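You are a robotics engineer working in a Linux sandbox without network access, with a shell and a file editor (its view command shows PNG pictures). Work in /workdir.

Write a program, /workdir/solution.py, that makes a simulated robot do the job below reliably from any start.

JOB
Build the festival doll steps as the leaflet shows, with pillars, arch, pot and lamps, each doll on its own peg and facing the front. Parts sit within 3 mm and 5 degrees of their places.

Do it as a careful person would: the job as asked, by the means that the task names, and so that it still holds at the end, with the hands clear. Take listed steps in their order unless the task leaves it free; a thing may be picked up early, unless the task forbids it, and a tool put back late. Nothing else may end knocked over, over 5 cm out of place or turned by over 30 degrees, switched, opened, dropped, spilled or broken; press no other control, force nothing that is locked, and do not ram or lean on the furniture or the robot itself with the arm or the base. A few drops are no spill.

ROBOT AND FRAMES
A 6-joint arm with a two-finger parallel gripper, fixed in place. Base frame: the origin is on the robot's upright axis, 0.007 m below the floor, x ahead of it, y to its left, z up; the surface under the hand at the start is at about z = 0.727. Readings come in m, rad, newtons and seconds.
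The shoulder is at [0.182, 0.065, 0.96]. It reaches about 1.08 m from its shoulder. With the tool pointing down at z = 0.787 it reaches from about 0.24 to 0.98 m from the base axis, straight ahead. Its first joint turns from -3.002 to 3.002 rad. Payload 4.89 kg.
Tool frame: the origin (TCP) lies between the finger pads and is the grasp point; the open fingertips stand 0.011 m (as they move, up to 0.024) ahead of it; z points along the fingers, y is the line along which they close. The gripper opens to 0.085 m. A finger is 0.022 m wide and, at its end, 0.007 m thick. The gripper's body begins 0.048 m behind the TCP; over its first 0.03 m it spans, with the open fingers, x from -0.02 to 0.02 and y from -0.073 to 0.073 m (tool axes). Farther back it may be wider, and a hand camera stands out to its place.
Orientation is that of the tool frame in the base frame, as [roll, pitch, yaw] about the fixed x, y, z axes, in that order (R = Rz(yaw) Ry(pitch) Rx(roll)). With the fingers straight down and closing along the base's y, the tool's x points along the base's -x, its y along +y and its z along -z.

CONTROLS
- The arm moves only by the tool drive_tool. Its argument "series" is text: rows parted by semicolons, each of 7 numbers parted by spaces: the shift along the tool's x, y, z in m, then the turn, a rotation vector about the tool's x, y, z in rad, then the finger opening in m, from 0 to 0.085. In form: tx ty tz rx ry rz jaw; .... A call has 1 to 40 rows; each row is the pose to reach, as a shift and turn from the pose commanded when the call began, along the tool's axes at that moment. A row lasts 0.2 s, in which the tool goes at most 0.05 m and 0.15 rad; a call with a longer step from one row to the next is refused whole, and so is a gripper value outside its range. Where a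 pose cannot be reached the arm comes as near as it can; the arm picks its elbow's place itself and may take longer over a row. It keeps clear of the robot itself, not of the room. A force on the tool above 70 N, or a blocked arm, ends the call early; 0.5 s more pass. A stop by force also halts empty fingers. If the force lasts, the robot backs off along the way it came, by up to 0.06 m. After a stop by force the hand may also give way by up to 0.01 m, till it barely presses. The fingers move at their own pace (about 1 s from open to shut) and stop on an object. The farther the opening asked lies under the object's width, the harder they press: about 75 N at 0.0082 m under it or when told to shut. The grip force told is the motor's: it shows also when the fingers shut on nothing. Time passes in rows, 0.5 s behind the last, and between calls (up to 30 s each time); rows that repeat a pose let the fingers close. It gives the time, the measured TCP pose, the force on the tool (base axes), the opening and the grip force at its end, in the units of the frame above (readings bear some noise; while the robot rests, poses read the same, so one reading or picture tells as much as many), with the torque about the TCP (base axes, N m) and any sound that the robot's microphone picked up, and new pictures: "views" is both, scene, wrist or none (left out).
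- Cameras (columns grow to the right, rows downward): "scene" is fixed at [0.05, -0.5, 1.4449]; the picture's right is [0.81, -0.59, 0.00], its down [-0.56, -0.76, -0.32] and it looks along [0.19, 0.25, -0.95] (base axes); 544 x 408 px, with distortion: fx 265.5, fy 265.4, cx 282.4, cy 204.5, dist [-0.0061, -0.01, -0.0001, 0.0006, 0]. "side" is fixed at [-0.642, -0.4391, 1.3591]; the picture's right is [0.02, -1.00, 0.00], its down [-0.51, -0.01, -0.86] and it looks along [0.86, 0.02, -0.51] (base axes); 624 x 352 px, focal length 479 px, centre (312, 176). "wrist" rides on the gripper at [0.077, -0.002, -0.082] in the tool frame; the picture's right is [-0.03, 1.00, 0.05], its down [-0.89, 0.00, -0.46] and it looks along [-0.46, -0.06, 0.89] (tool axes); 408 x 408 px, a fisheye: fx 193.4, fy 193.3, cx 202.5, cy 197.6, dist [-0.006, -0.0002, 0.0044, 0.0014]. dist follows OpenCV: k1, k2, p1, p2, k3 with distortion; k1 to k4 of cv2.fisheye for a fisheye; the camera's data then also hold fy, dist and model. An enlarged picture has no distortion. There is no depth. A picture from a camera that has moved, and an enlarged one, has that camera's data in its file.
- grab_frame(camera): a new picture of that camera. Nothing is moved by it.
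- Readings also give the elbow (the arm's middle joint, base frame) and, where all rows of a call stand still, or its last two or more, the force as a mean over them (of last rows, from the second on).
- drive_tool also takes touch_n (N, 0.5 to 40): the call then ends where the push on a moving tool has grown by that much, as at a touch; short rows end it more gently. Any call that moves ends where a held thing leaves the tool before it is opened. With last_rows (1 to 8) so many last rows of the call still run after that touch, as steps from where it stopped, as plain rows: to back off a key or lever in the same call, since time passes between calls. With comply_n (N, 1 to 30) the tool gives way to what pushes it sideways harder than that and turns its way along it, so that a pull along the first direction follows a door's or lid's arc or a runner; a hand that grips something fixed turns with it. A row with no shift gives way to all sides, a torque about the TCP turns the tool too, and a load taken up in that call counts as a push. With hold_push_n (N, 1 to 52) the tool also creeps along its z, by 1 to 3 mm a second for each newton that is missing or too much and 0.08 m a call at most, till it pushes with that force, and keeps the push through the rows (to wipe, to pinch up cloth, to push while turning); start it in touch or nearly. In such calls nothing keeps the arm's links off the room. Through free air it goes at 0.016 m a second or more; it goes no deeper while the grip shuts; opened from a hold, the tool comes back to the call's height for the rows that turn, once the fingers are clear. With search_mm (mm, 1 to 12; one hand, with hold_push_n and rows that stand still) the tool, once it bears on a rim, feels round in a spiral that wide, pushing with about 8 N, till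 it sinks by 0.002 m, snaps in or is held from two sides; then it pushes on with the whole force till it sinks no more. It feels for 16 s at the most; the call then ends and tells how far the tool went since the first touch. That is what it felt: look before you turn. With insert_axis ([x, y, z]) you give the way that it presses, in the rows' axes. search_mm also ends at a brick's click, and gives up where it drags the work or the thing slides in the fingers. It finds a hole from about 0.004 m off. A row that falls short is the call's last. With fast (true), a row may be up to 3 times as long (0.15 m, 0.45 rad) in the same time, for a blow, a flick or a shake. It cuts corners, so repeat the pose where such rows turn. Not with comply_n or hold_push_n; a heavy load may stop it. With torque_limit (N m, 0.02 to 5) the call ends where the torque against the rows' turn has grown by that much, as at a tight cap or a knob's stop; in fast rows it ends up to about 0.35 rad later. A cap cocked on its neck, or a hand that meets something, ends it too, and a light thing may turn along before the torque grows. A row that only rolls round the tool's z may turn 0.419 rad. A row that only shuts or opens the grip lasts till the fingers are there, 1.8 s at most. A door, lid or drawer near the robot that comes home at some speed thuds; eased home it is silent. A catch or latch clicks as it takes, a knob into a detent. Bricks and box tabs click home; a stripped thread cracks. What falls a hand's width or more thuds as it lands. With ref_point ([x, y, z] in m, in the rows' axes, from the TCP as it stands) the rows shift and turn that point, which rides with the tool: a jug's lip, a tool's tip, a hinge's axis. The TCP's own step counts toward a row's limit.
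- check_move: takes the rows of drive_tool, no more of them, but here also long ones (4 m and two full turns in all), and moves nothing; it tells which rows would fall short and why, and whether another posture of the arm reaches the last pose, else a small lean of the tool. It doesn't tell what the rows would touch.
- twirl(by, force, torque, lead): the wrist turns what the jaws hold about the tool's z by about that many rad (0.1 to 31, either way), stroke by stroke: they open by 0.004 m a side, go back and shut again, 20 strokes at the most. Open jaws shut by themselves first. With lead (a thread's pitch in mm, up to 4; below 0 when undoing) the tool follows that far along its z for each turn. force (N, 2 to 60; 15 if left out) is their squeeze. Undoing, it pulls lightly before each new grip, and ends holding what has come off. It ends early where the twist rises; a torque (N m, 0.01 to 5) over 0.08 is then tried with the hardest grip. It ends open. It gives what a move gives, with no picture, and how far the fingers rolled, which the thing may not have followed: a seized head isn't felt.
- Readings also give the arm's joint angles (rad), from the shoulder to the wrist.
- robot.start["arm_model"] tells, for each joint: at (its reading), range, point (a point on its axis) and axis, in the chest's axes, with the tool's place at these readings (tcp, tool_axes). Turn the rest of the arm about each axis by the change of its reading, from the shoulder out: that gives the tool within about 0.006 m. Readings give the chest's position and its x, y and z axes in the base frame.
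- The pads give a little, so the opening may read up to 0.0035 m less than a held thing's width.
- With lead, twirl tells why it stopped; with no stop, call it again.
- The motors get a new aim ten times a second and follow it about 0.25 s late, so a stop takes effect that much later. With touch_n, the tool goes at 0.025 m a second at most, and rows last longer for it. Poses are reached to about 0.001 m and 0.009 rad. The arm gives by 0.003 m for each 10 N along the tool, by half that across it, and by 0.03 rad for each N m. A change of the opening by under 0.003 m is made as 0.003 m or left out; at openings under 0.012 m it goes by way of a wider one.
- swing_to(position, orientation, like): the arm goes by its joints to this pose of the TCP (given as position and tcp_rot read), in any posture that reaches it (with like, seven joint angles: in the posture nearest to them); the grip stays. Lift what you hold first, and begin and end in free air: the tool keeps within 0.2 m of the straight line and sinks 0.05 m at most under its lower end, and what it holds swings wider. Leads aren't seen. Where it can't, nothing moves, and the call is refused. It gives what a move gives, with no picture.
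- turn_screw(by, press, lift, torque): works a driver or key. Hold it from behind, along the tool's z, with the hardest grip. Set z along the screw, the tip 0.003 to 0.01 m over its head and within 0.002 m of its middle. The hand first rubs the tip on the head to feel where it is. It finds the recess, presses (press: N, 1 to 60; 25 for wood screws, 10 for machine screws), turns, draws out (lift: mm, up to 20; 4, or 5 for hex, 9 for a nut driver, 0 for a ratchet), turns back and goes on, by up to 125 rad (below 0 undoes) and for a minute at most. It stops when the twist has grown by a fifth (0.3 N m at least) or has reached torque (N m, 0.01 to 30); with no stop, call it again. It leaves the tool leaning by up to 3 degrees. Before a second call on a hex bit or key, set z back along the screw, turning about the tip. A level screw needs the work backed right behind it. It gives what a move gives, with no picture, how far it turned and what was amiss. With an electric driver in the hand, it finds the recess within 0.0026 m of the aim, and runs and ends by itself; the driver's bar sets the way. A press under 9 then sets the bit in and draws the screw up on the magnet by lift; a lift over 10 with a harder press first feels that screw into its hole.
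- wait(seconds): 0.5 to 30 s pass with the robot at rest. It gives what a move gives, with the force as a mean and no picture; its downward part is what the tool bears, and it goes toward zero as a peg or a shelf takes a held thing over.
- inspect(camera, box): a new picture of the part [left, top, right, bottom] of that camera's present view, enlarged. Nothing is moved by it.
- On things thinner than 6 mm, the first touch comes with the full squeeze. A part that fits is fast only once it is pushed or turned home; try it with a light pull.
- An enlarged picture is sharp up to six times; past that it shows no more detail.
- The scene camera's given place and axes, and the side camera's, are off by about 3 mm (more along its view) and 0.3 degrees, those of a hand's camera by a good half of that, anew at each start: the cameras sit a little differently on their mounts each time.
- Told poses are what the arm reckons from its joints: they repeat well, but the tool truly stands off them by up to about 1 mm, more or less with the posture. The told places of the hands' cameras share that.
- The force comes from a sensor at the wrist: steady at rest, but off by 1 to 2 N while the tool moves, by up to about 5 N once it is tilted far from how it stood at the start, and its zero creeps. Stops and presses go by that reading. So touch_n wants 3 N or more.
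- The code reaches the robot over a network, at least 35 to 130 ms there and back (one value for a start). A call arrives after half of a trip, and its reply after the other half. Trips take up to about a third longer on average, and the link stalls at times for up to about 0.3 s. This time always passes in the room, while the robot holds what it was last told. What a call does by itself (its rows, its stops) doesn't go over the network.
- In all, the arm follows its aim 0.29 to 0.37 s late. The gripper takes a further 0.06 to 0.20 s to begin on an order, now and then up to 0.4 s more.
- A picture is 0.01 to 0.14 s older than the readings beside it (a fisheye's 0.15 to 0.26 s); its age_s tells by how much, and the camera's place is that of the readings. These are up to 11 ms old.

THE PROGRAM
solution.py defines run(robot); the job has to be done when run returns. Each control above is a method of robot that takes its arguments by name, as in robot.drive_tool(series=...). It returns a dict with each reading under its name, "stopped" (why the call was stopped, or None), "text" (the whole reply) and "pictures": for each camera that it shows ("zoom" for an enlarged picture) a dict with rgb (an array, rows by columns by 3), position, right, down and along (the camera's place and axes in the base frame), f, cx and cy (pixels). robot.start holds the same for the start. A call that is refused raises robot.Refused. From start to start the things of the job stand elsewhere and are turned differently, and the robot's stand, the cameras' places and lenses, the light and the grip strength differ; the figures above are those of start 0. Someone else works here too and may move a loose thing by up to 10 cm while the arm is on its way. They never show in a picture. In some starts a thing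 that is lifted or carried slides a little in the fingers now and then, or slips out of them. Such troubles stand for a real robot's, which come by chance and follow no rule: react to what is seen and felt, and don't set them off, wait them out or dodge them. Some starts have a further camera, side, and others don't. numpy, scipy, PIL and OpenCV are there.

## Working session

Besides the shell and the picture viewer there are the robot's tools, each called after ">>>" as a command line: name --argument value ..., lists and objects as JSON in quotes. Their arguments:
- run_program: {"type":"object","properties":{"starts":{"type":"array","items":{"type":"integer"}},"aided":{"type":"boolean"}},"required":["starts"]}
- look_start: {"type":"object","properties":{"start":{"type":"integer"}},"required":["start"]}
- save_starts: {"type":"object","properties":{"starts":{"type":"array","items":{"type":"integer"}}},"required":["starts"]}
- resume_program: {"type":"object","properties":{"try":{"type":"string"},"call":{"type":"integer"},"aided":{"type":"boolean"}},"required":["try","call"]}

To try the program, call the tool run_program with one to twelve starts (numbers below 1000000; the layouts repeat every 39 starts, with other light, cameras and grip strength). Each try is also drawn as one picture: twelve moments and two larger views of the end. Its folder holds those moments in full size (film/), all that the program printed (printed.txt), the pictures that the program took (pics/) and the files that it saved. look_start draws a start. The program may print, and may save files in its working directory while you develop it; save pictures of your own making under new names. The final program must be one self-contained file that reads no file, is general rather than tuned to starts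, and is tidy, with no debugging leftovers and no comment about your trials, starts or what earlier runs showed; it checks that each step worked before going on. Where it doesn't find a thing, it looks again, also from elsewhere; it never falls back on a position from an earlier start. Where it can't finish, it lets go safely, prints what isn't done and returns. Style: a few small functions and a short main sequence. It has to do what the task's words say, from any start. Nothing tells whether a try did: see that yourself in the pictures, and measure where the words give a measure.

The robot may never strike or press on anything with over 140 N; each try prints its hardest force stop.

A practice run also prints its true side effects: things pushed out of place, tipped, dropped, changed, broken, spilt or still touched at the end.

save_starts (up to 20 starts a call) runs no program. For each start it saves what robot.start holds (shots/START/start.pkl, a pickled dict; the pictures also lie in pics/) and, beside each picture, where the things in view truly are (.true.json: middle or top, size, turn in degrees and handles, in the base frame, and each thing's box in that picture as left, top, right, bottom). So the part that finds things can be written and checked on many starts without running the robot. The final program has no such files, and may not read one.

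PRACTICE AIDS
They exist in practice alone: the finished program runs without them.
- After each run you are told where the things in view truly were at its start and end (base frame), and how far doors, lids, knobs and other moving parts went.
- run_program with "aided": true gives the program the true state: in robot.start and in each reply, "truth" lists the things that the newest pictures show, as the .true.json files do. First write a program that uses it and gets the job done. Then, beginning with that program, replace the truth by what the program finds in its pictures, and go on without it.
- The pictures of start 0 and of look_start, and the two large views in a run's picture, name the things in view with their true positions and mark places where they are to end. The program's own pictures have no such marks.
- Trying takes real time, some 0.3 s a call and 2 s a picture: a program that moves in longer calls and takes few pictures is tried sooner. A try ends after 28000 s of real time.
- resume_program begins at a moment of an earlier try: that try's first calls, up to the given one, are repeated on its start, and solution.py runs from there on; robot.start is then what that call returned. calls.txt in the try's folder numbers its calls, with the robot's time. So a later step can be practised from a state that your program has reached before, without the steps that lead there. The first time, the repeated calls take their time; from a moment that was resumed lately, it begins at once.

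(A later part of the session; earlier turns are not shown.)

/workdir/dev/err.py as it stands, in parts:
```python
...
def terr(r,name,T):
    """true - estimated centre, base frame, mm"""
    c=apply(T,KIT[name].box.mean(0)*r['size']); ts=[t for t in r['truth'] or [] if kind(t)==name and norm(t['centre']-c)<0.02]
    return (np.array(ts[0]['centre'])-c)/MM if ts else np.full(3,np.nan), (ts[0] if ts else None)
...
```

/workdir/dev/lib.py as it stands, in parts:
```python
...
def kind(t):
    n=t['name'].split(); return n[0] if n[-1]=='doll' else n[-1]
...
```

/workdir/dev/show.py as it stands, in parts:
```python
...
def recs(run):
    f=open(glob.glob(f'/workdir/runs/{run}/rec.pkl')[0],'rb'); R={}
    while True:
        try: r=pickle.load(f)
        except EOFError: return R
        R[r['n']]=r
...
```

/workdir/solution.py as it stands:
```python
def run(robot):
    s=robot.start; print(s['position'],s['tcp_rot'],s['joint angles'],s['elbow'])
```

View /workdir/v/a.png

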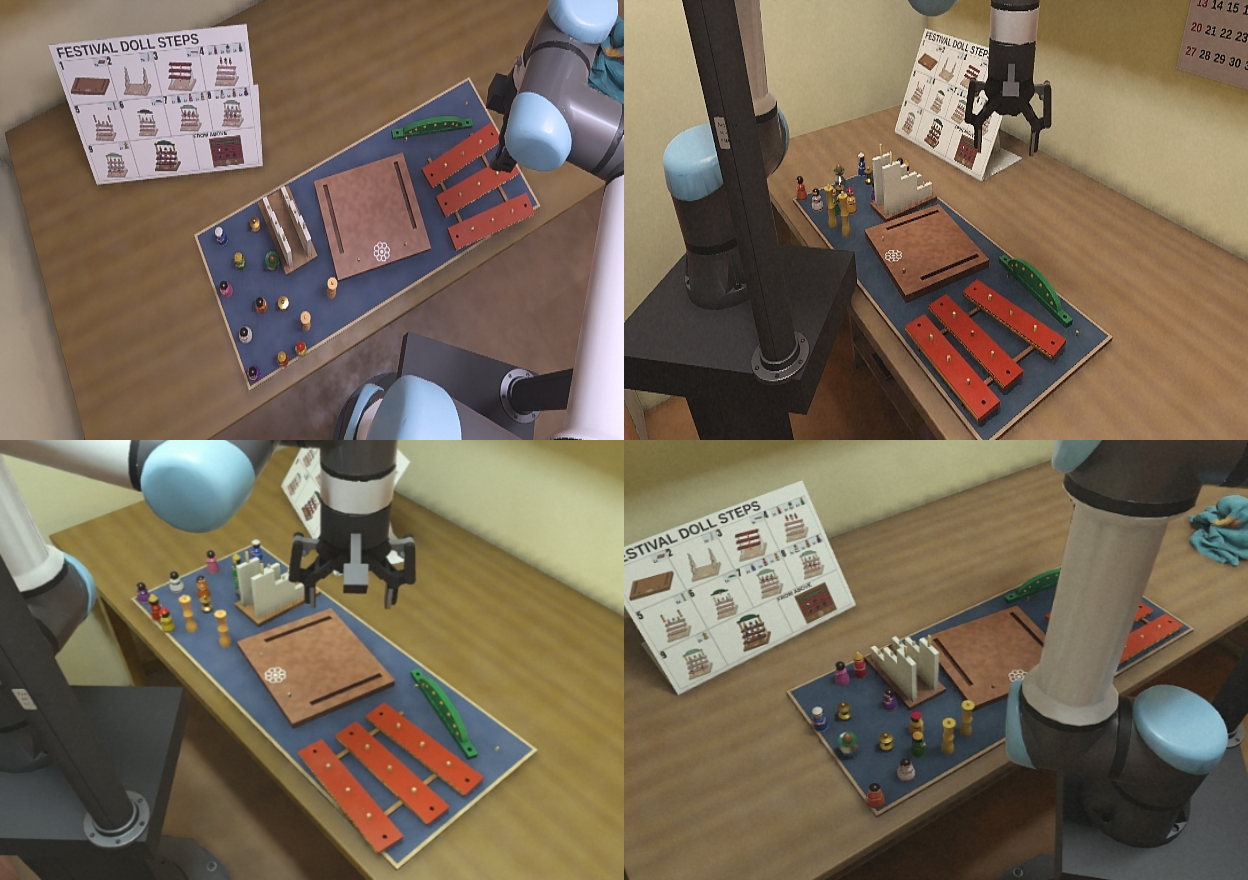

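>>> resume_program --try "022_start41" --call 335

```text
start 41: the program ran to its end; ended at 533 s after 0 calls; force stops 0; side effects: none; picture: runs/023_start41/film.png
truly, at the start (base frame, m): doll steps plinth middle [0.286, -0.342, 0.739], turned -143.0 degrees; white stepped side middle [0.441, -0.275, 0.799], turned 45.0 degrees; white stepped side middle [0.476, -0.241, 0.799], turned 45.0 degrees; red tread middle [-0.001, -0.432, 0.743], turned 45.0 degrees; red tread middle [0.055, -0.47, 0.743], turned 46.0 degrees; red tread middle [0.113, -0.543, 0.743], turned 54.0 degrees; gold pillar middle [0.324, -0.139, 0.773], turned -121.0 degrees; gold pillar middle [0.35, -0.095, 0.773], turned 72.0 degrees; green arch middle [0.199, -0.589, 0.748], turned -140.0 degrees; white doll middle [0.41, -0.031, 0.75], turned -128.0 degrees; orange doll middle [0.448, 0.028, 0.753], turned -175.0 degrees; purple doll middle [0.47, -0.178, 0.75], turned 127.0 degrees; blue doll middle [0.581, -0.106, 0.755], turned -172.0 degrees; pink doll middle [0.573, -0.225, 0.754], turned 73.0 degrees; yellow doll middle [0.41, -0.126, 0.755], turned -64.0 degrees; red doll middle [0.543, -0.248, 0.759], turned -164.0 degrees
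truly, at the end (base frame, m): doll steps plinth middle [0.286, -0.342, 0.739], turned -143.0 degrees; white stepped side middle [0.223, -0.41, 0.805], turned -143.0 degrees; white stepped side middle [0.37, -0.3, 0.805], turned -143.0 degrees; red tread middle [0.297, -0.355, 0.82], turned 37.0 degrees; red tread middle [0.325, -0.394, 0.859], turned 37.0 degrees; red tread middle [0.268, -0.316, 0.781], turned 37.0 degrees; gold pillar middle [0.324, -0.139, 0.773], turned -121.0 degrees; gold pillar middle [0.399, -0.339, 0.907], turned 56.0 degrees; green arch middle [0.199, -0.589, 0.748], turned -140.0 degrees; white doll middle [0.41, -0.031, 0.75], turned -128.0 degrees; orange doll middle [0.449, 0.028, 0.753], turned -175.0 degrees; purple doll middle [0.47, -0.178, 0.75], turned 127.0 degrees; blue doll middle [0.581, -0.106, 0.755], turned -172.0 degrees; pink doll middle [0.573, -0.225, 0.754], turned 73.0 degrees; yellow doll middle [0.41, -0.126, 0.755], turned -64.0 degrees; red doll middle [0.367, -0.362, 0.892], turned -143.0 degrees
[0.2529, -0.1192, 0.9961] [-3.136, 0.002, 2.828] [-1.185, -0.813, 0.0, 2.421, 1.611, 1.573, -0.871] [-0.05, 0.2879, 1.2518]
```

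>>> resume_program --try "022_start75" --call 339

```text
start 75: the program ran to its end; ended at 561 s after 0 calls; force stops 0; side effects: none; picture: runs/024_start75/film.png
truly, at the start (base frame, m): doll steps plinth middle [0.285, -0.428, 0.735], turned -150.0 degrees; white stepped side middle [0.458, -0.364, 0.795], turned 41.0 degrees; white stepped side middle [0.495, -0.332, 0.795], turned 41.0 degrees; red tread middle [-0.001, -0.489, 0.739], turned 35.0 degrees; red tread middle [0.042, -0.555, 0.739], turned 40.0 degrees; red tread middle [0.09, -0.611, 0.739], turned 44.0 degrees; gold pillar middle [0.343, -0.254, 0.769], turned -93.0 degrees; gold pillar middle [0.384, -0.18, 0.769], turned 125.0 degrees; green arch middle [0.173, -0.655, 0.744], turned 22.0 degrees; white doll middle [0.514, -0.127, 0.746], turned 145.0 degrees; orange doll middle [0.494, -0.188, 0.749], turned -32.0 degrees; purple doll middle [0.475, -0.065, 0.746], turned 160.0 degrees; blue doll middle [0.625, -0.29, 0.751], turned 150.0 degrees; pink doll middle [0.583, -0.195, 0.75], turned 139.0 degrees; yellow doll middle [0.384, -0.134, 0.751], turned 168.0 degrees; red doll middle [0.418, -0.106, 0.755], turned 108.0 degrees
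truly, at the end (base frame, m): doll steps plinth middle [0.285, -0.428, 0.735], turned -150.0 degrees; white stepped side middle [0.214, -0.489, 0.801], turned -150.0 degrees; white stepped side middle [0.373, -0.396, 0.801], turned -150.0 degrees; red tread middle [0.269, -0.401, 0.777], turned 30.0 degrees; red tread middle [0.317, -0.485, 0.855], turned 30.0 degrees; red tread middle [0.294, -0.442, 0.816], turned 30.0 degrees; gold pillar middle [0.397, -0.438, 0.903], turned -104.0 degrees; gold pillar middle [0.384, -0.18, 0.769], turned 125.0 degrees; green arch middle [0.173, -0.655, 0.744], turned 22.0 degrees; white doll middle [0.514, -0.127, 0.746], turned 145.0 degrees; orange doll middle [0.494, -0.188, 0.749], turned -32.0 degrees; purple doll middle [0.475, -0.065, 0.746], turned 160.0 degrees; blue doll middle [0.625, -0.29, 0.751], turned 150.0 degrees; pink doll middle [0.583, -0.195, 0.75], turned 139.0 degrees; yellow doll middle [0.384, -0.134, 0.751], turned 168.0 degrees; red doll middle [0.363, -0.457, 0.889], turned -149.0 degrees
[0.3099, -0.17, 1.0026] [-3.138, 0.002, 2.709] [-1.054, -0.524, 0.0, 2.309, 1.791, 1.573, -0.623] [-0.039, 0.188, 1.328]
```

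```bash
cd /workdir && cat > /tmp/a.py <<'EOF'
from dev.err import *
np.set_printoptions(precision=1,suppress=True,floatmode='fixed',sign=' ')
A={}
for run in sorted(glob.glob('runs/022*')):
    R=recs(run[5:])
    for n,r in R.items():
        if r['by'].startswith('measure') and R[n-1]['by'].startswith('pick') and n+1 in R and R[n+1]['held']:
            name=r['parts'][r['held']][0]; T0=r['T']@r['hold']; T1=r['T']@R[n+1]['hold']; Q=R[n+1]['parts'][0][1]; B=Q[:3,:3]
            e0,e1,e2=terr(r,name,T0)[0]@B,terr(r,name,T1)[0]@B,terr(r,'plinth',Q)[0]@B
            if name=='side': print(run[9:],n,'w%2.0f'%(r['w']/MM),'prior',e0,'post',e1,'plinth',e2,'lens',r['lens'][:3]/MM)
            else: A.setdefault('doll' if isinstance(KIT[name],Doll) else name,[]).append(np.r_[e0,e1])
for k,v in A.items(): print(k,np.nanmean(v,0),np.nanstd(v,0))
R=recs('022_start74'); print([(n,[t['yaw'] for t in r['truth'] if kind(t)=='red']) for n,r in R.items() if n>64 and [t['yaw'] for t in r['truth'] if kind(t)=='red']!=[t['yaw'] for t in R[n-1]['truth'] if kind(t)=='red']])
EOF
./py /tmp/a.py 2>/dev/null; grep PICK runs/022_start74/log.txt | cut -c1-70 | sed -n 8,16p
```

```text
start100 20 w47 prior [-0.1 -0.0  0.6] post [ 0.2  0.4  0.6] plinth [-0.0  0.5  0.4] lens [-1.1 -1.1 -0.1]
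start100 27 w47 prior [-0.5  0.3 -0.4] post [-0.4  0.7 -0.4] plinth [-0.2  0.6  0.4] lens [-1.1 -1.1 -0.1]
start111 20 w10 prior [ 1.3 -0.4 -0.1] post [ 1.9  0.3 -0.1] plinth [ 0.6 -0.1  0.4] lens [ 0.2  2.4 -0.1]
start111 27 w10 prior [ 0.2 -0.4 -2.3] post [ 0.1 -0.1 -2.3] plinth [ 0.4 -0.1  0.4] lens [ 0.2  2.4 -0.1]
start41 20 w48 prior [-0.6  0.3  0.1] post [-0.9  0.5  0.1] plinth [-0.2  1.0  0.2] lens [-0.3 -1.5  2.7]
start41 27 w48 prior [-0.1 -0.4 -0.1] post [-0.1  0.1 -0.1] plinth [-0.3  0.8  0.2] lens [-0.3 -1.5  2.7]
start44 20 w10 prior [-0.5  0.2 -0.2] post [-0.7 -0.2 -0.2] plinth [-0.2 -0.7  0.0] lens [ 1.3 -1.1 -1.1]
start44 27 w10 prior [ 0.5 -0.1 -0.6] post [ 0.1 -0.6 -0.6] plinth [ 0.1 -0.6  0.0] lens [ 1.3 -1.1 -1.1]
start48 20 w47 prior [-0.2  0.9  0.3] post [-0.3  0.7  0.3] plinth [-0.6  0.0  0.2] lens [-0.3 -1.0  0.0]
start58 20 w49 prior [-0.4  0.4  0.1] post [-0.0  0.2  0.1] plinth [-0.1  0.4 -0.5] lens [-2.3 -0.2 -1.3]
start58 27 w10 prior [-0.7  0.0  0.3] post [-0.3  1.1  0.4] plinth [-0.4  0.2 -0.5] lens [-2.3 -0.2 -1.3]
start64 20 w47 prior [-0.3  1.6 -0.1] post [-0.7  0.9 -0.0] plinth [-0.3  0.9 -0.1] lens [-1.4 -0.4  3.4]
start64 27 w 9 prior [-0.2  1.0  0.1] post [-0.4  0.0  0.1] plinth [-0.4 -0.5 -0.1] lens [-1.4 -0.4  3.4]
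start67 20 w47 prior [-1.1 -0.3 -0.0] post [-0.5  0.7 -0.0] plinth [-0.3  1.1 -0.2] lens [ 1.0  0.4 -2.1]
start67 27 w47 prior [-0.6  0.0  0.8] post [-0.2  0.7  0.8] plinth [ 0.1  0.9 -0.2] lens [ 1.0  0.4 -2.1]
start74 20 w 9 prior [-0.4  1.0  0.3] post [-0.1  0.8  0.3] plinth [ 0.4  0.2  0.5] lens [ 0.4 -1.2  0.8]
start74 27 w 9 prior [-0.3 -0.1  0.4] post [-0.1  0.3  0.4] plinth [-0.1 -0.1  0.5] lens [ 0.4 -1.2  0.8]
start75 20 w48 prior [ 0.3 -0.3  0.7] post [ 0.2 -0.3  0.7] plinth [-0.5 -0.5  0.5] lens [-1.0 -2.0  0.9]
start75 29 w10 prior [ 0.5 -0.3  1.0] post [ 0.5 -0.2  1.0] plinth [-0.5 -0.6  0.5] lens [-1.0 -2.0  0.9]
start85 20 w46 prior [ 0.2  0.3  1.2] post [-0.1  0.5  1.2] plinth [ 0.6  0.0  0.3] lens [ 0.3 -0.7 -0.2]
start85 27 w 9 prior [ 0.1 -0.3  0.4] post [ 0.0 -0.8  0.4] plinth [ 0.0 -0.4  0.3] lens [ 0.3 -0.7 -0.2]
start91 20 w10 prior [ 0.5 -0.4  0.7] post [ 0.6 -0.5  0.7] plinth [-0.2  0.2  0.1] lens [-2.3 -0.5  0.9]
start91 27 w49 prior [-0.2  0.1  0.0] post [-0.4 -0.1  0.0] plinth [-0.7  0.4  0.1] lens [-2.3 -0.5  0.9]
tread [-0.1 -0.1 -0.0  0.0 -0.1  0.1] [ 0.5  0.5  0.6  0.4  0.5  0.4]
pot [ nan  nan  nan  nan  nan  nan] [ nan  nan  nan  nan  nan  nan]
doll [ 0.2  0.1 -0.0  0.1  0.0  0.0] [ 0.5  0.5  0.6  0.5  0.5  0.5]
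pillar [ 0.0 -0.1  0.1  0.0 -0.1  0.1] [ 0.4  0.5  0.4  0.4  0.5  0.4]
arch [-0.0 -0.1  0.9 -0.0  0.1  0.9] [ 0.5  0.4  0.5  0.4  0.4  0.5]
lamp [ nan  nan  nan  nan  nan  nan] [ nan  nan  nan  nan  nan  nan]
[(79, [-41.0])]
279/467 PICK green put yaw 0 lean 15 [4 0 42] room 16.2
310/516 PICK pillar put yaw -100 lean -0 [0 -0 82] room 28.4
340/561 PICK pillar put yaw -100 lean -0 [0 -0 82] room 19.5
373/613 PICK arch put yaw -180 lean -0 [0 -0 39] room 14.7
404/665 PICK pink put yaw 0 lean 15 [4 0 42] room 16.4
435/714 PICK blue put yaw -10 lean 15 [4 -1 42] room 11.6
471/769 PICK yellow put yaw 20 lean 15 [4 1 42] room 7.8
503/832 PICK orange put yaw -20 lean 15 [4 -1 42] room 14.2
536/890 PICK white put yaw 10 lean 15 [4 1 42] room 11.6
```

```bash
cd /workdir && cat mk.sh && wc -l src/*.py dev/hook.py && cat src/a_geo.py src/f_arm.py
```

```text
cd /workdir; if [ "$1" = final ]; then cat src/*.py > solution.py; else cat src/*.py dev/hook.py > solution.py; fi; python3 -m py_compile solution.py
   68 src/a_geo.py
  147 src/b_shapes.py
   83 src/c_kit.py
  139 src/d_see.py
  128 src/e_find.py
  132 src/f_arm.py
  182 src/g_bench.py
  222 src/h_build.py
   69 dev/hook.py
 1170 total
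"""Builds the festival doll steps.

Every part has a model of its edges, which is fitted to pictures of the hand's camera: to find the part, to
see how it sits in the fingers, to see its seat, and to check it afterwards. Models are in mm, the rest in m.
"""
from functools import cache, cached_property

import cv2
import numpy as np
from scipy import fft, ndimage
from scipy.optimize import linear_sum_assignment
from scipy.spatial.distance import cdist
from scipy.spatial.transform import Rotation

MM = 0.001
DEG = np.pi / 180
UP = np.array([0.0, 0.0, 1.0])
norm, inverse = np.linalg.norm, np.linalg.inv


class Trouble(Exception):
    """A step did not work."""


# ---------------------------------------------------------------- poses

def pose(at=(0, 0, 0), yaw=0.0, pitch=0.0, roll=0.0):
    T = np.eye(4)
    T[:3, :3], T[:3, 3] = Rotation.from_euler("xyz", [roll, pitch, yaw]).as_matrix(), at
    return T


def apply(T, points):
    return np.asarray(points) @ T[:3, :3].T + T[:3, 3]


def moved(T, shift=(0, 0, 0), turn=(0, 0, 0)):
    """T shifted, and turned about its own origin, both in the outer axes."""
    out = T.copy()
    out[:3, :3] = Rotation.from_rotvec(turn).as_matrix() @ T[:3, :3]
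    out[:3, 3] += shift
    return out


def turn_between(A, B):
    return Rotation.from_matrix(B[:3, :3] @ A[:3, :3].T).as_rotvec()


def heading(T):
    return np.arctan2(T[1, 0], T[0, 0])


def tilt(T):
    return np.arccos(np.clip(T[2, 2], -1, 1))


def wrap(angle):
    return (angle + np.pi) % (2 * np.pi) - np.pi


def toward(yaw):
    return np.stack([np.cos(yaw), np.sin(yaw), np.zeros_like(yaw, float)], -1)


def unit(v):
    return v / (norm(v, axis=-1, keepdims=True) + 1e-12)


# ---------------------------------------------------------------- the arm

OPEN, FIRST_AXIS = 0.085, np.array([0.06, 0, 0])


def hand_pose(at, yaw, lean=0.0):
    """The tool pointing down, with its camera on the side of yaw and leaning that way."""
    return pose(at, yaw, lean, np.pi)


def wrist(T):
    """For a tool pose: the angles of the first and last joint, and the middles of the wrist's links."""
    last = T[:3, 3] - 0.242 * T[:3, 2]
    x, y, _ = last - FIRST_AXIS
    swing = np.arctan2(y, x) - np.arcsin(min(0.134 / np.hypot(x, y), 1))
    across = toward(swing + np.pi / 2)
    back = unit(np.cross(across, T[:3, 2]))
    roll = np.arctan2(np.cross(back, T[:3, 0]) @ T[:3, 2], back @ T[:3, 0])
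    links = np.array([(0, 0), (0.06, 0), (0.12, 0), (0.1, -0.07), (0.1, -0.14)]) @ [back, across]
    return swing, roll, last + links


def reachable(T):
    """Whether the pose is within the joints' ranges and keeps the forearm off the robot's mast."""
    swing, roll, links = wrist(T)
    return swing > -1.84 and abs(roll) < 2.98 and 0.22 < norm((links[0] - FIRST_AXIS)[:2]) < 0.86


def way(A, B, step=0.04):
    """Poses on the straight way from A to B, turning the way round that the last joint allows."""
    (swing_a, roll_a, _), (swing_b, roll_b, _) = wrist(A), wrist(B)
    by_joints = (swing_b - swing_a) - (roll_b - roll_a)
    yaw = UP * (by_joints + wrap(heading(B) - heading(A) - by_joints))
    shift, lean = B[:3, 3] - A[:3, 3], turn_between(A, moved(B, turn=-yaw))
    n = int(max(norm(shift) / step, (norm(yaw) + norm(lean)) / 0.14)) + 1
    return [moved(moved(A, shift * t, lean * t), turn=yaw * t) for t in np.arange(1, n + 1) / n]


def in_steps(change, step):
    return np.fix(change / step + 0.42 * np.sign(change)) * step


class Arm:
    def __init__(self, robot):
        self.robot, self.jaw, self.lens = robot, OPEN, np.zeros(7)
        self.read(robot.start)
        self.fisheye = View(robot.start["pictures"]["wrist"])
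        self.mount = inverse(self.T) @ self.fisheye.T

    def read(self, reply):
        self.T, self.width = pose(reply["position"], *reply["tcp_rot"][::-1]), reply["width"]
        self.force = np.array(reply["ft_force"])
        return reply.get("stopped")

    def series(self, origin, poses):
        rows, turn = [], np.zeros(3)
        for step in inverse(origin) @ poses:
            short = turn_between(np.eye(4), step)
            turn = min(short, short - 2 * np.pi * unit(short), key=lambda t: norm(t - turn))
            rows.append(" ".join(f"{value:.6f}" for value in (*step[:3, 3], *turn, self.jaw)))
        return "; ".join(rows)

    def route(self, goals, step=0.04):
        return [T for A, B in zip((self.T, *goals), goals) for T in way(A, B, step) + [B]]

    def can_go(self, *goals):
        poses = self.route(goals)
        series = self.series(self.T, poses[::-(len(poses) // 40 + 1)][::-1])
        return "would fall short" not in self.robot.check_move(series=series)

    def drive(self, poses, **options):
        """Runs through the poses; returns why the arm stopped short, if it did."""
        origin = self.T
        while poses:
            turns = np.cumsum([norm(turn_between(A, B)) for A, B in zip([origin, *poses], poses[:40])])
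            n = int((turns < 3).sum())
            stopped = self.read(self.robot.drive_tool(series=self.series(origin, poses[:n]), **options))
            if stopped:
                return stopped
            origin, poses = poses[n - 1], poses[n:]
        return None

    def go(self, *goals, step=0.04):
        """Goes straight from goal to goal through free air."""
        stopped = self.drive(self.route(goals, step) + [goals[-1]])
        if stopped:
            raise Trouble(f"the arm stopped: {stopped}")
        if norm(self.force) > 15:
            raise Trouble("the hand met something")
        if norm((goals[-1] - self.T)[:3, 3]) > 0.01 or norm(turn_between(self.T, goals[-1])) > 0.05:
            raise Trouble("the arm fell short of its goal")

    def settle(self, goal, point=(0, 0, 0)):
        """Brings a point of the tool as near to where it is at the goal as the arm's steps (1 mm, 0.5 degrees) allow."""
        for _ in range(3):
            turned = moved(self.T, turn=in_steps(turn_between(self.T, goal), 0.5 * DEG))
            aim = moved(turned, in_steps(apply(goal, point) - apply(turned, point), MM))
            if not np.allclose(aim, self.T):
                self.go(aim, step=0.01)

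    def feel(self, goal, force, step=4 * MM):
        """Moves slowly to the goal, or until the tool meets that force."""
        return self.drive(way(self.T, goal, step), touch_n=force)

    def press(self, depth):
        """Goes down until the held part bears, giving way to the chamfers that it meets."""
        floor = self.T[2, 3] - depth
        self.feel(moved(self.T, -(depth + 4 * MM) * UP), 4, MM)
        if self.T[2, 3] > floor + MM:
            self.drive(way(self.T, moved(self.T, (floor - 4 * MM - self.T[2, 3]) * UP), MM), touch_n=10, comply_n=2)

    def grip(self, opening):
        if opening != self.jaw:
            self.jaw = opening
            self.drive([self.T] * 3)

    def look(self, points):
        """An enlarged picture of the hand's camera that takes in these points."""
        c = apply(inverse(self.T @ self.mount), points)
        flat = np.clip(c[:, :2] / np.maximum(c[:, 2:], 0.01), -1, 1)
        half = np.clip(0.55 * np.ptp(flat, axis=0).max(), 0.17, 0.85)
        ends = np.clip((flat.min(0) + flat.max(0)) / 2, half - 1, 1 - half) + [[-half], [half]]
        box = self.fisheye.centre + self.fisheye.f * np.arctan(norm(ends, axis=1))[:, None] * unit(ends)
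        reply = self.robot.inspect(camera="wrist", box=box.round().astype(int).ravel().tolist())
        return View(reply["pictures"]["zoom"], self.lens, Body(hand_shape(round(self.width / MM)), self.T))

    def viewpoint(self, target, distance, yaw, slant, lean=0.0):
        """The tool pose from which the camera sees the target from the side of yaw, at a slant from above."""
        T = hand_pose(target + distance * (np.sin(slant) * toward(yaw) + np.cos(slant) * UP), yaw, lean)
        return moved(T, -T[:3, :3] @ self.mount[:3, 3])
```

```bash
cd /workdir && cat src/g_bench.py src/h_build.py
```

```text
# ---------------------------------------------------------------- what stands where

class Part(Body):
    def __init__(self, name, T=None, size=KIT_SIZE):
        super().__init__(KIT[name], T, size)
        self.name, self.seat = name, None

    def outline(self):
        return self.outer(self.shape.corners)


class Bench:
    """The parts on the mat, and the moves and looks that keep clear of them."""

    def __init__(self, robot):
        self.arm, self.mat, self.held, self.hold = Arm(robot), None, None, None
        self.parts = [Part(name) for name in KIT for _ in range(COUNTS.get(name, 1))]
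        self.plinth, self.rack, self.leaflet = self.parts[0], Body(RACK), Body(LEAFLET_ROOM)

    def others(self, *skip):
        if self.held:
            self.held.T = self.arm.T @ self.hold
        return [b for b in (self.rack, *self.parts) if b.T is not None and b not in skip]

    def cloud(self, *skip):
        return np.vstack([b.outer(b.shape.cloud) for b in (self.leaflet, *self.others(*skip))])

    def room(self, T, opening, cloud):
        """The least gap that hand and wrist leave at a pose."""
        hand, links = hand_shape(round(opening / MM), True), wrist(T)[2]
        high = cloud[cloud[:, 2] > links[:, 2].min() - 0.09]
        return min(hand.gap(apply(inverse(T), cloud) / MM) * MM, cdist(high, links).min(initial=1) - 0.055,
                   apply(T, hand.corners * MM)[:, 2].min() - self.mat[2, 3])

    def passable(self, T, cloud):
        if self.held and self.held.shape.gap(apply(inverse(T @ self.hold), cloud) / self.held.size) < 29:
            return False
        return self.room(T, self.arm.width, cloud) > 15 * MM

    def route(self, goal):
        """Up, across at the lowest free height, and down to the goal; None if the arm can't."""
        start, cloud = self.arm.T, self.cloud(self.held)
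        for z in np.arange(max(start[2, 3], goal[2, 3]), self.mat[2, 3] + 0.55, 0.02):
            A, B = (moved(T, (z - T[2, 3]) * UP) for T in (start, goal))
            if all(self.passable(T, cloud) for T in way(A, B, 0.025)) and self.arm.can_go(A, B, goal):
                return A, B, goal
        return None

    def travel(self, goal):
        route = self.route(goal)
        if route is None:
            raise Trouble("there is no free way")
        self.arm.go(*route)

    def watch(self, points, yaw, slant=40 * DEG, distance=0.24, lean=0.0):
        """Looks at the points from the side of yaw, or from the nearest side that is free."""
        target, cloud = (points.min(0) + points.max(0)) / 2, self.cloud(self.held)
        changes = [(turn, more) for turn in np.arange(-12, 12) * 15 * DEG for more in np.arange(0, 0.25, 0.04)]
        for turn, more in sorted(changes, key=lambda c: abs(c[0]) + 8 * c[1]):
            T = self.arm.viewpoint(target, distance + more, yaw + turn, slant, lean)
            if reachable(T) and self.passable(T, cloud) and (route := self.route(T)):
                self.arm.go(*route)
                return self.arm.look(points)
        raise Trouble("there is no free place to look from")

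    def set_mat(self, T):
        """Takes this as the mat's pose, with y toward the robot, and leaves room for the leaflet behind it."""
        self.mat = T @ pose(yaw=np.pi * (T[:2, 1] @ T[:2, 3] > 0))
        self.leaflet.T = self.mat @ pose((0, -MAT[1] / 2 - 0.07, 0), roll=0.25)

    def scan(self, turn=0.0, lift=0.0):
        """Pictures of the whole mat, from the robot's side and from above."""
        yaw, stations = heading(self.mat) + np.pi / 2 + turn, np.array([-0.29, -0.1, 0.1, 0.29])
        return [self.watch(apply(self.mat, ring(x, 0, 0, 0.19 + lift)), yaw, slant * DEG, distance + lift, lean * DEG)
                for side, slant, distance, lean in ((1, 32, 0.38, 10), (-1, -8, 0.36, -28)) for x in side * stations]

    def find_plinth(self, views):
        survey, found = Survey(views, self.mat, MAT + 0.14, 4 * MM), []
        for quarter in range(4):
            for _, T in survey.sweep(self.plinth, np.eye(4), (90 * quarter + np.arange(0, 90, 3)) * DEG, 1):
                plinth = Part("plinth", T)
                found.append((fit(plinth, views, leeway(5, 8, 0, 3) + [0.03] + [0] * 7, 12 * MM, lens=self.arm.lens),
                              plinth))
        quality, plinth = max(found, key=lambda f: f[0], default=(0, None))
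        if quality < 0.6:
            raise Trouble("the plinth was not found")
        self.plinth.T, self.plinth.size = plinth.T, plinth.size

    def calibrate(self, views):
        """Measures the plinth from all round, and by it the kit's size and the camera's true place."""
        plinth, home = self.plinth, wrist(hand_pose(self.plinth.T[:3, 3], 0))[0] + np.pi
        more = [self.watch(plinth.outline(), home + turn * DEG, (lean + 15) * DEG, 0.3, lean * DEG)
                for turn, lean in zip(range(-135, 141, 55), (20, -20) * 3)]
        for _ in range(2):
            fit(plinth, views + more, leeway(3, 5, 0, 1) + [0.02] + [3 * MM] * 3 + [0.004] * 3 + [0], 5 * MM,
                lens=self.arm.lens)
        for part in self.parts:
            part.size = plinth.size
        mat = find_mat(views)[1]
        self.set_mat(moved(mat, (plinth.T[2, 3] - mat[2, 3]) * UP))
        return more

    def candidates(self, survey, name):
        """Free places where the pictures show something like this part, each with a score."""
        shape, size, others = KIT[name], self.plinth.size, self.others()
        yaws, count = (np.arange(0, 360 if name == "side" else 180, 2) * DEG, 6) if shape.boxes else ([0], 20)
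        rests = [pose(8 * size * UP, pitch=a * DEG) for a in (0, -5, 5)] if name == "tread" else [np.eye(4)]
        for _, T in (c for rest in rests for c in survey.sweep(Part(name, size=size), rest, yaws, count)):
            part = Part(name, T, size)
            views = [view for view in survey.views if view.shows(part.outline()).any()]
            core = part.outer([shape.box.mean(0) * (1, 1, k) for k in (0.3, 1)])
            taken = any(b.shape.gap(b.inner(core)) < 3 for b in others)
            if not taken and (shape.boxes or colour_match(part, views, others) > 0.15):
                quality = fit(part, views, leeway(4, 1, 3 * (name == "tread"), 2), 6 * MM, others)
                yield quality * (quality if shape.boxes else colour_match(part, views, others)), part

    def identify(self, survey, parts):
        """Shares the likely places out among these parts."""
        found = [c for name in sorted({p.name for p in parts}) for c in self.candidates(survey, name)]
        spots, best = [], {}
        for score, part in sorted(found, key=lambda c: -c[0]):
            at = part.T[:3, 3]
            spot = next((k for k, other in enumerate(spots) if norm(at - other) < 0.024), len(spots))
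            spots += [at] * (spot == len(spots))
            best.setdefault((part.name, spot), (score, part.T))
        table = np.array([[best.get((p.name, k), (0,))[0] for k in range(len(spots))] for p in parts])
        for i, k in zip(*linear_sum_assignment(-np.log(table + 0.02))):
            if table[i, k] > 0.08:
                parts[i].T = best[parts[i].name, k][1]

    def find_parts(self, views):
        survey = Survey(views, self.mat, MAT + 0.2)
        self.bare = survey.bare_spots()
        lost = [p for p in self.parts if p.T is None]
        for kind in ("side", "tread", "arch", None):
            group = [p for p in lost if (p.name if p.shape.boxes else None) == kind]
            if group:
                self.identify(survey, group)
            sides = [p.T for p in self.parts if p.name == "side" and p.T is not None]
            if self.rack.T is None and len(sides) == 2:
                self.rack.T = moved(sides[0], (sides[1] - sides[0])[:3, 3] / 2)

    def take_stock(self):
        self.set_mat(find_mat([View(self.arm.robot.start["pictures"]["scene"])])[1])
        views = self.scan()
        self.find_plinth(views)
        self.calibrate(views)
        self.find_parts(views)

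    def check_loose(self, views):
        """Forgets the places of loose parts that the views no longer show there."""
        for part in [p for p in self.parts[1:] if p.T is not None and not p.seat and p is not self.held]:
            others, twin = self.others(part), Part(part.name, part.T, part.size)
            showing = [view for view in views if view.shows(part.outer(part.shape.cloud[::7]), others).mean() > 0.6]
            if showing and fit(twin, showing, leeway(1, 0.5, 0.5, 0.5), 2 * MM, others) < 0.35:
                part.T = None

    def find_lost(self):
        for turn, lift in ((0, 0), (0.7, 0.06), (-0.7, 0.03)):
            if any(p.T is None for p in self.parts):
                self.arm.grip(OPEN)
                views = self.scan(turn, lift)
                self.check_loose(views)
                self.find_parts(views)

    def examine(self, part):
        """Measures a part from two sides, a doll also from its front."""
        yaws, views, doll = [], [], isinstance(part.shape, Doll)
        spread = leeway(3, 2, 3, 3) if part.shape.boxes else leeway(3, 2, 1, 0)
        yaw, self.arm.jaw = heading(self.arm.T), OPEN
        while len(views) < 2 or (doll and len(views) < 3 and abs(wrap(yaw - np.array(yaws))).min() > 30 * DEG):
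            views.append(self.watch(part.outline(), yaw, *((35 * DEG, 0.27, 15 * DEG) if part.shape.boxes else ())))
            yaws.append(heading(self.arm.T))
            if fit(part, views, spread, 6 * MM, self.others(part)) < 0.4:
                part.T = None
                raise Trouble(f"the {part.name} is not where it was")
            if doll:
                find_facing(part, views, self.others(part))
            front = wrap(heading(part.T) - yaws[-1]) if doll else wrist(self.arm.T)[1] / 9
            yaw = yaws[-1] + (np.copysign(max(abs(front), 45 * DEG), front) if len(views) < 2 else front)


# ---------------------------------------------------------------- taking and setting parts

JAW_PLAY = 8 * MM
GRIPS = {  # where the fingertips go (x, z), their turn, the part's width there, and a cost that counts like room
    "side": [(0, 50, 0, 10, 0), (0, 57, 0, 10, 1), (-50, 90, 90, 50, 4)],
    "tread": [(x, z, 0, 48, abs(x) / 20 + z / 2) for x in range(-60, 61, 20) for z in (2, 4.5)],
    "arch": [(0, 16, 0, 12, 0)], "pillar": [(0, 62, 0, 22, 0), (0, 72, 0, 22, 1)], "lamp": [(0, 16, 0, 23, 0)],
    "pot": [(0, 14, 0, 31, 0), (0, 18, 0, 31, 1)], "doll": [(0, 20, 0, 24.5, 0)]}


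def grips(part):
    """Ways to hold a part: the tool's pose in the part's axes, the width and the cost."""
    doll = isinstance(part.shape, Doll)
    for x, z, turn, width, cost in GRIPS["doll" if doll else part.name]:
        to_tcp = pose(-fingertips(width * part.size / MM) * MM * UP)
        for lean in range(-40, 41, 10) if part.name == "tread" else (-15, 0, 15, 25):
            rise = 11 * abs(np.sin(lean * DEG)) * bool(part.shape.boxes)
            tips = ((x, 0, z + rise) - toward(turn * DEG) * lean / 6) * part.size
            yield (hand_pose(tips, turn * DEG, lean * DEG) @ to_tcp, width * part.size,
                   (cost + abs(lean - 15 * doll) / 10) * MM)


class Seat:
    """A part's place: on a point of one part that stands already, or across the points of two."""

    def __init__(self, plinth, bearers, point):
        self.plinth, self.bearers, self.point = plinth, bearers, np.array(point, float)
        cloud = bearers[0].shape.cloud
        self.depth = (cloud[norm((cloud - point)[:, :2], axis=1) < 5, 2].max() - point[2]) * plinth.size

    def pose(self):
        ends = np.array([bearer.outer(self.point) for bearer in self.bearers])
        x, y, _ = ends[-1] - ends[0]
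        return pose(ends.mean(0), np.arctan2(y, x) if len(ends) > 1 else heading(self.plinth.T))

    def holds(self, part):
        off = inverse(self.pose()) @ part.T
        turn = {"pillar": 0, "lamp": 0, "pot": 0, "tread": wrap(2 * heading(off)) / 2,
                "arch": wrap(2 * heading(off)) / 2}.get(part.name, heading(off))
        return norm(off[:3, 3]) < 2.5 * MM and max(tilt(off), abs(turn)) < 3 * DEG


def plan(bench, part, goal, any_side=False):
    """The roomiest grip that suits the part both where it is and at the goal, with its width, or None.

    The axes of a part that is alike from several sides are turned to the side by which it is to be held.
    """
    cloud, found, doll = bench.cloud(part), [], isinstance(part.shape, Doll)
    yaws = np.arange(-60, 61, 10) if doll and not any_side else np.arange(-180, 180, 180 if part.shape.boxes else 10)

    def rate(T, width):
        room = bench.room(T, width + JAW_PLAY, cloud) if reachable(T) else 0
        if room < (0.4 if part.shape.boxes else 2) * MM:
            return -np.inf
        return min(room, 6 * MM) - 0.2 * MM * abs(wrist(T)[1])

    for grip, width, cost in grips(part):
        turned = [grip @ pose(yaw=yaw * DEG) if part.name == "side" else pose(yaw=yaw * DEG) @ grip for yaw in yaws]
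        here, there = (np.array([rate(T @ G, width) for G in turned]) for T in (part.T, goal))
        if doll or part.name == "side":
            scores = here + there - cost - np.tanh(abs(yaws) / 60) * 3 * MM
            found += [(score, G, G, width) for score, G in zip(scores, turned)]
        else:
            found.append((here.max() + there.max() - cost, turned[here.argmax()], turned[there.argmax()], width))
    for score, here, there, width in sorted(found, key=lambda f: -f[0])[:12]:
        if score > -np.inf and bench.arm.can_go(part.T @ here) and bench.arm.can_go(goal @ there):
            part.T = part.T @ here @ inverse(there)
            return there, width
    return None


def pick(bench, part, grip, width):
    arm = bench.arm
    clear = max(part.outline()[:, 2].max() + 0.04, bench.mat[2, 3] + 0.125)
    above = (clear - (part.T @ grip)[2, 3]) * UP
    bench.travel(moved(part.T @ grip, above))
    view = arm.look(ring(*part.T[:3, 3], 0.11))
    bench.check_loose([view])
    if any(p.T is None for p in bench.parts):
        raise Trouble("something has been moved")
    fit(part, [view], leeway(1, 0, 0, 0.3), 2 * MM, bench.others(part))
    arm.jaw = width + JAW_PLAY
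    arm.go(moved(part.T @ grip, above))
    if arm.feel(part.T @ grip, 6):
        raise Trouble(f"the fingers met something on the way to the {part.name}")
    arm.settle(part.T @ grip, (0, 0, 0.015))
    arm.grip(0.0)
    if abs(arm.width - width) > 4 * MM:
        raise Trouble(f"the {part.name} is not in the fingers")
    bench.held, bench.hold = part, inverse(arm.T) @ part.T
    arm.go(moved(arm.T, 0.04 * UP), step=0.008)


def measure_hold(bench, also=()):
    """Looks how the part sits in the fingers, in which it may have slid; returns the view.

    One picture hardly tells depth, so a slide is believed only where it fits plainly better than none.
    """
    arm, part, others, found = bench.arm, bench.held, bench.others(bench.held), []
    view = arm.look(np.vstack([part.outline(), *also]))
    guesses = [(0, 0, None, 0)] + [(z, 0, leeway(0, 4, 0, 0), 0.06) for z in (6, -2, -8, -14, -20, -26)]
    guesses += [(z, tip, leeway(3, 3, 4, 2), 0.15) for z in (0, -8, -16) for tip in (-12, 0, 12)]
    for z, tip, spread, doubt in guesses:
        twin = Part(part.name, moved(arm.T @ pose(pitch=tip * DEG) @ bench.hold, z * MM * UP), part.size)
        if spread:
            fit(twin, [view], spread, 5 * MM, others)
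        rough, quality = twin.T, fit(twin, [view], leeway(1, 0, 0.5, 0.5), 3 * MM, others)
        found.append((quality - doubt - 40 * abs((twin.T - rough)[:, 3] @ arm.T[:, 0]), twin.T))
    quality, T = max(found, key=lambda f: f[0])
    if quality < 0.35:
        raise Trouble(f"the {part.name} is not to be seen in the fingers")
    part.T, bench.hold = T, inverse(arm.T) @ T
    return view


def insert(bench, seat):
    """Lowers the held part a little in front of its seat, clear of the step behind, then onto the seat."""
    arm, front = bench.arm, 3 * MM * bench.plinth.T[:3, 0]
    low, high = (seat.depth + 4 * MM) * UP, (seat.depth + 0.03) * UP
    bench.travel(moved(seat.pose(), high + front) @ inverse(bench.hold))
    for nudge in (np.zeros(3), np.zeros(3), *(1.8 * MM * toward(heading(arm.T) + np.arange(4) * np.pi / 2))):
        view = measure_hold(bench, ring(*seat.pose()[:3, 3], 0.035))
        for bearer in seat.bearers:
            fit(bearer, [view], leeway(0.7, 0, 0, 0.2), 2 * MM, bench.others(bearer))
        goal = moved(seat.pose(), nudge) @ inverse(bench.hold)
        if not arm.feel(moved(goal, low + front), 6):
            arm.settle(moved(goal, low), bench.hold[:3, 3])
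            arm.press(low[2])
            measure_hold(bench)
            if (bench.held.T - seat.pose())[2, 3] < 3 * MM:
                return
        arm.go(moved(arm.T, (goal - arm.T)[2, 3] * UP + high), moved(goal, high + front), step=0.008)
    raise Trouble(f"the {bench.held.name} does not go home")


def release(bench):
    arm = bench.arm
    bench.others()
    bench.held = None
    arm.grip(min(arm.width + JAW_PLAY, OPEN))
    arm.go(moved(arm.T, 0.08 * UP), step=0.015)


def set_down(bench, goal):
    bench.travel(moved(goal, 8 * MM * UP) @ inverse(bench.hold))
    bench.arm.feel(moved(bench.arm.T, -20 * MM * UP), 4, MM)
    release(bench)


def free_places(bench, part):
    """Upright poses on the bare mat, the roomiest and nearest first."""
    room = cdist(bench.bare[:, :2], bench.cloud(part)[:, :2]).min(1)
    order = np.argsort(0.05 * norm(bench.bare - part.T[:3, 3], axis=1) - np.minimum(room, 0.07))
    return [pose(bench.bare[k], heading(bench.mat) + yaw * DEG) for k in order[:18:3] for yaw in (45, 90, 0, 135, -45)]


def turn_aside(bench, part, seat):
    """Sets a part down where it can then be taken the way that its seat needs."""
    was = part.T
    for place in free_places(bench, part):
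        part.T = place
        onward = plan(bench, part, seat.pose())
        part.T = was
        if onward and (grip := plan(bench, part, place, any_side=True)):
            pick(bench, part, *grip)
            return set_down(bench, place)
    raise Trouble(f"there is no room to take the {part.name}")


def put(bench, name, bearers, point):
    """Brings a part of this name to its seat, and sees that it sits there."""
    seat, part = Seat(bench.plinth, bearers, point), next(p for p in bench.parts if p.name == name and not p.seat)
    for _ in range(10):
        try:
            bench.find_lost()
            if part.T is None:
                break
            bench.examine(part)
            if seat.holds(part):
                part.seat = seat
                return part
            if grip := plan(bench, part, seat.pose()):
                pick(bench, part, *grip)
                insert(bench, seat)
                release(bench)
            else:
                turn_aside(bench, part, seat)
        except Trouble as trouble:
            print("Trying again:", trouble)
            if bench.held:
                raise
            release(bench)
    raise Trouble(f"the {name} could not be set in its place")


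def put_row(bench, tread, left, middle, right):
    for name, k in ((middle, 0), (left, -1), (right, 1)):
        put(bench, name, [tread], (k * DOLL_PITCH, 0, TREAD_TOP))


def build(bench):
    """The leaflet's steps, in their order; left and right are as seen from the front."""
    sides = [put(bench, "side", [bench.plinth], (SLOT_X, y, PLINTH_TOP - SLOT_DEPTH)) for y in (-SPAN, SPAN)]
    bottom, middle, top = [put(bench, "tread", sides, (x, 0, z)) for x, z in STEPS]
    put_row(bench, top, "red", "pot", "green")
    x, z = STEPS[-1]
    pillars = [put(bench, "pillar", [side], (x, 0, z + TREAD_TOP)) for side in sides]
    put(bench, "arch", pillars, (0, 0, PILLAR_TOP))
    put_row(bench, middle, "blue", "pink", "yellow")
    put_row(bench, bottom, "white", "orange", "purple")
    for y in (-LAMP_Y, LAMP_Y):
        put(bench, "lamp", [bench.plinth], (LAMP_X, y, PLINTH_TOP))


def run(robot):
    bench = Bench(robot)
    try:
        bench.take_stock()
        build(bench)
        print("The doll steps are built.")
    except Trouble as trouble:
        print(f"Not finished: {trouble}. Not in place:", ", ".join(p.name for p in bench.parts[1:] if not p.seat))
```

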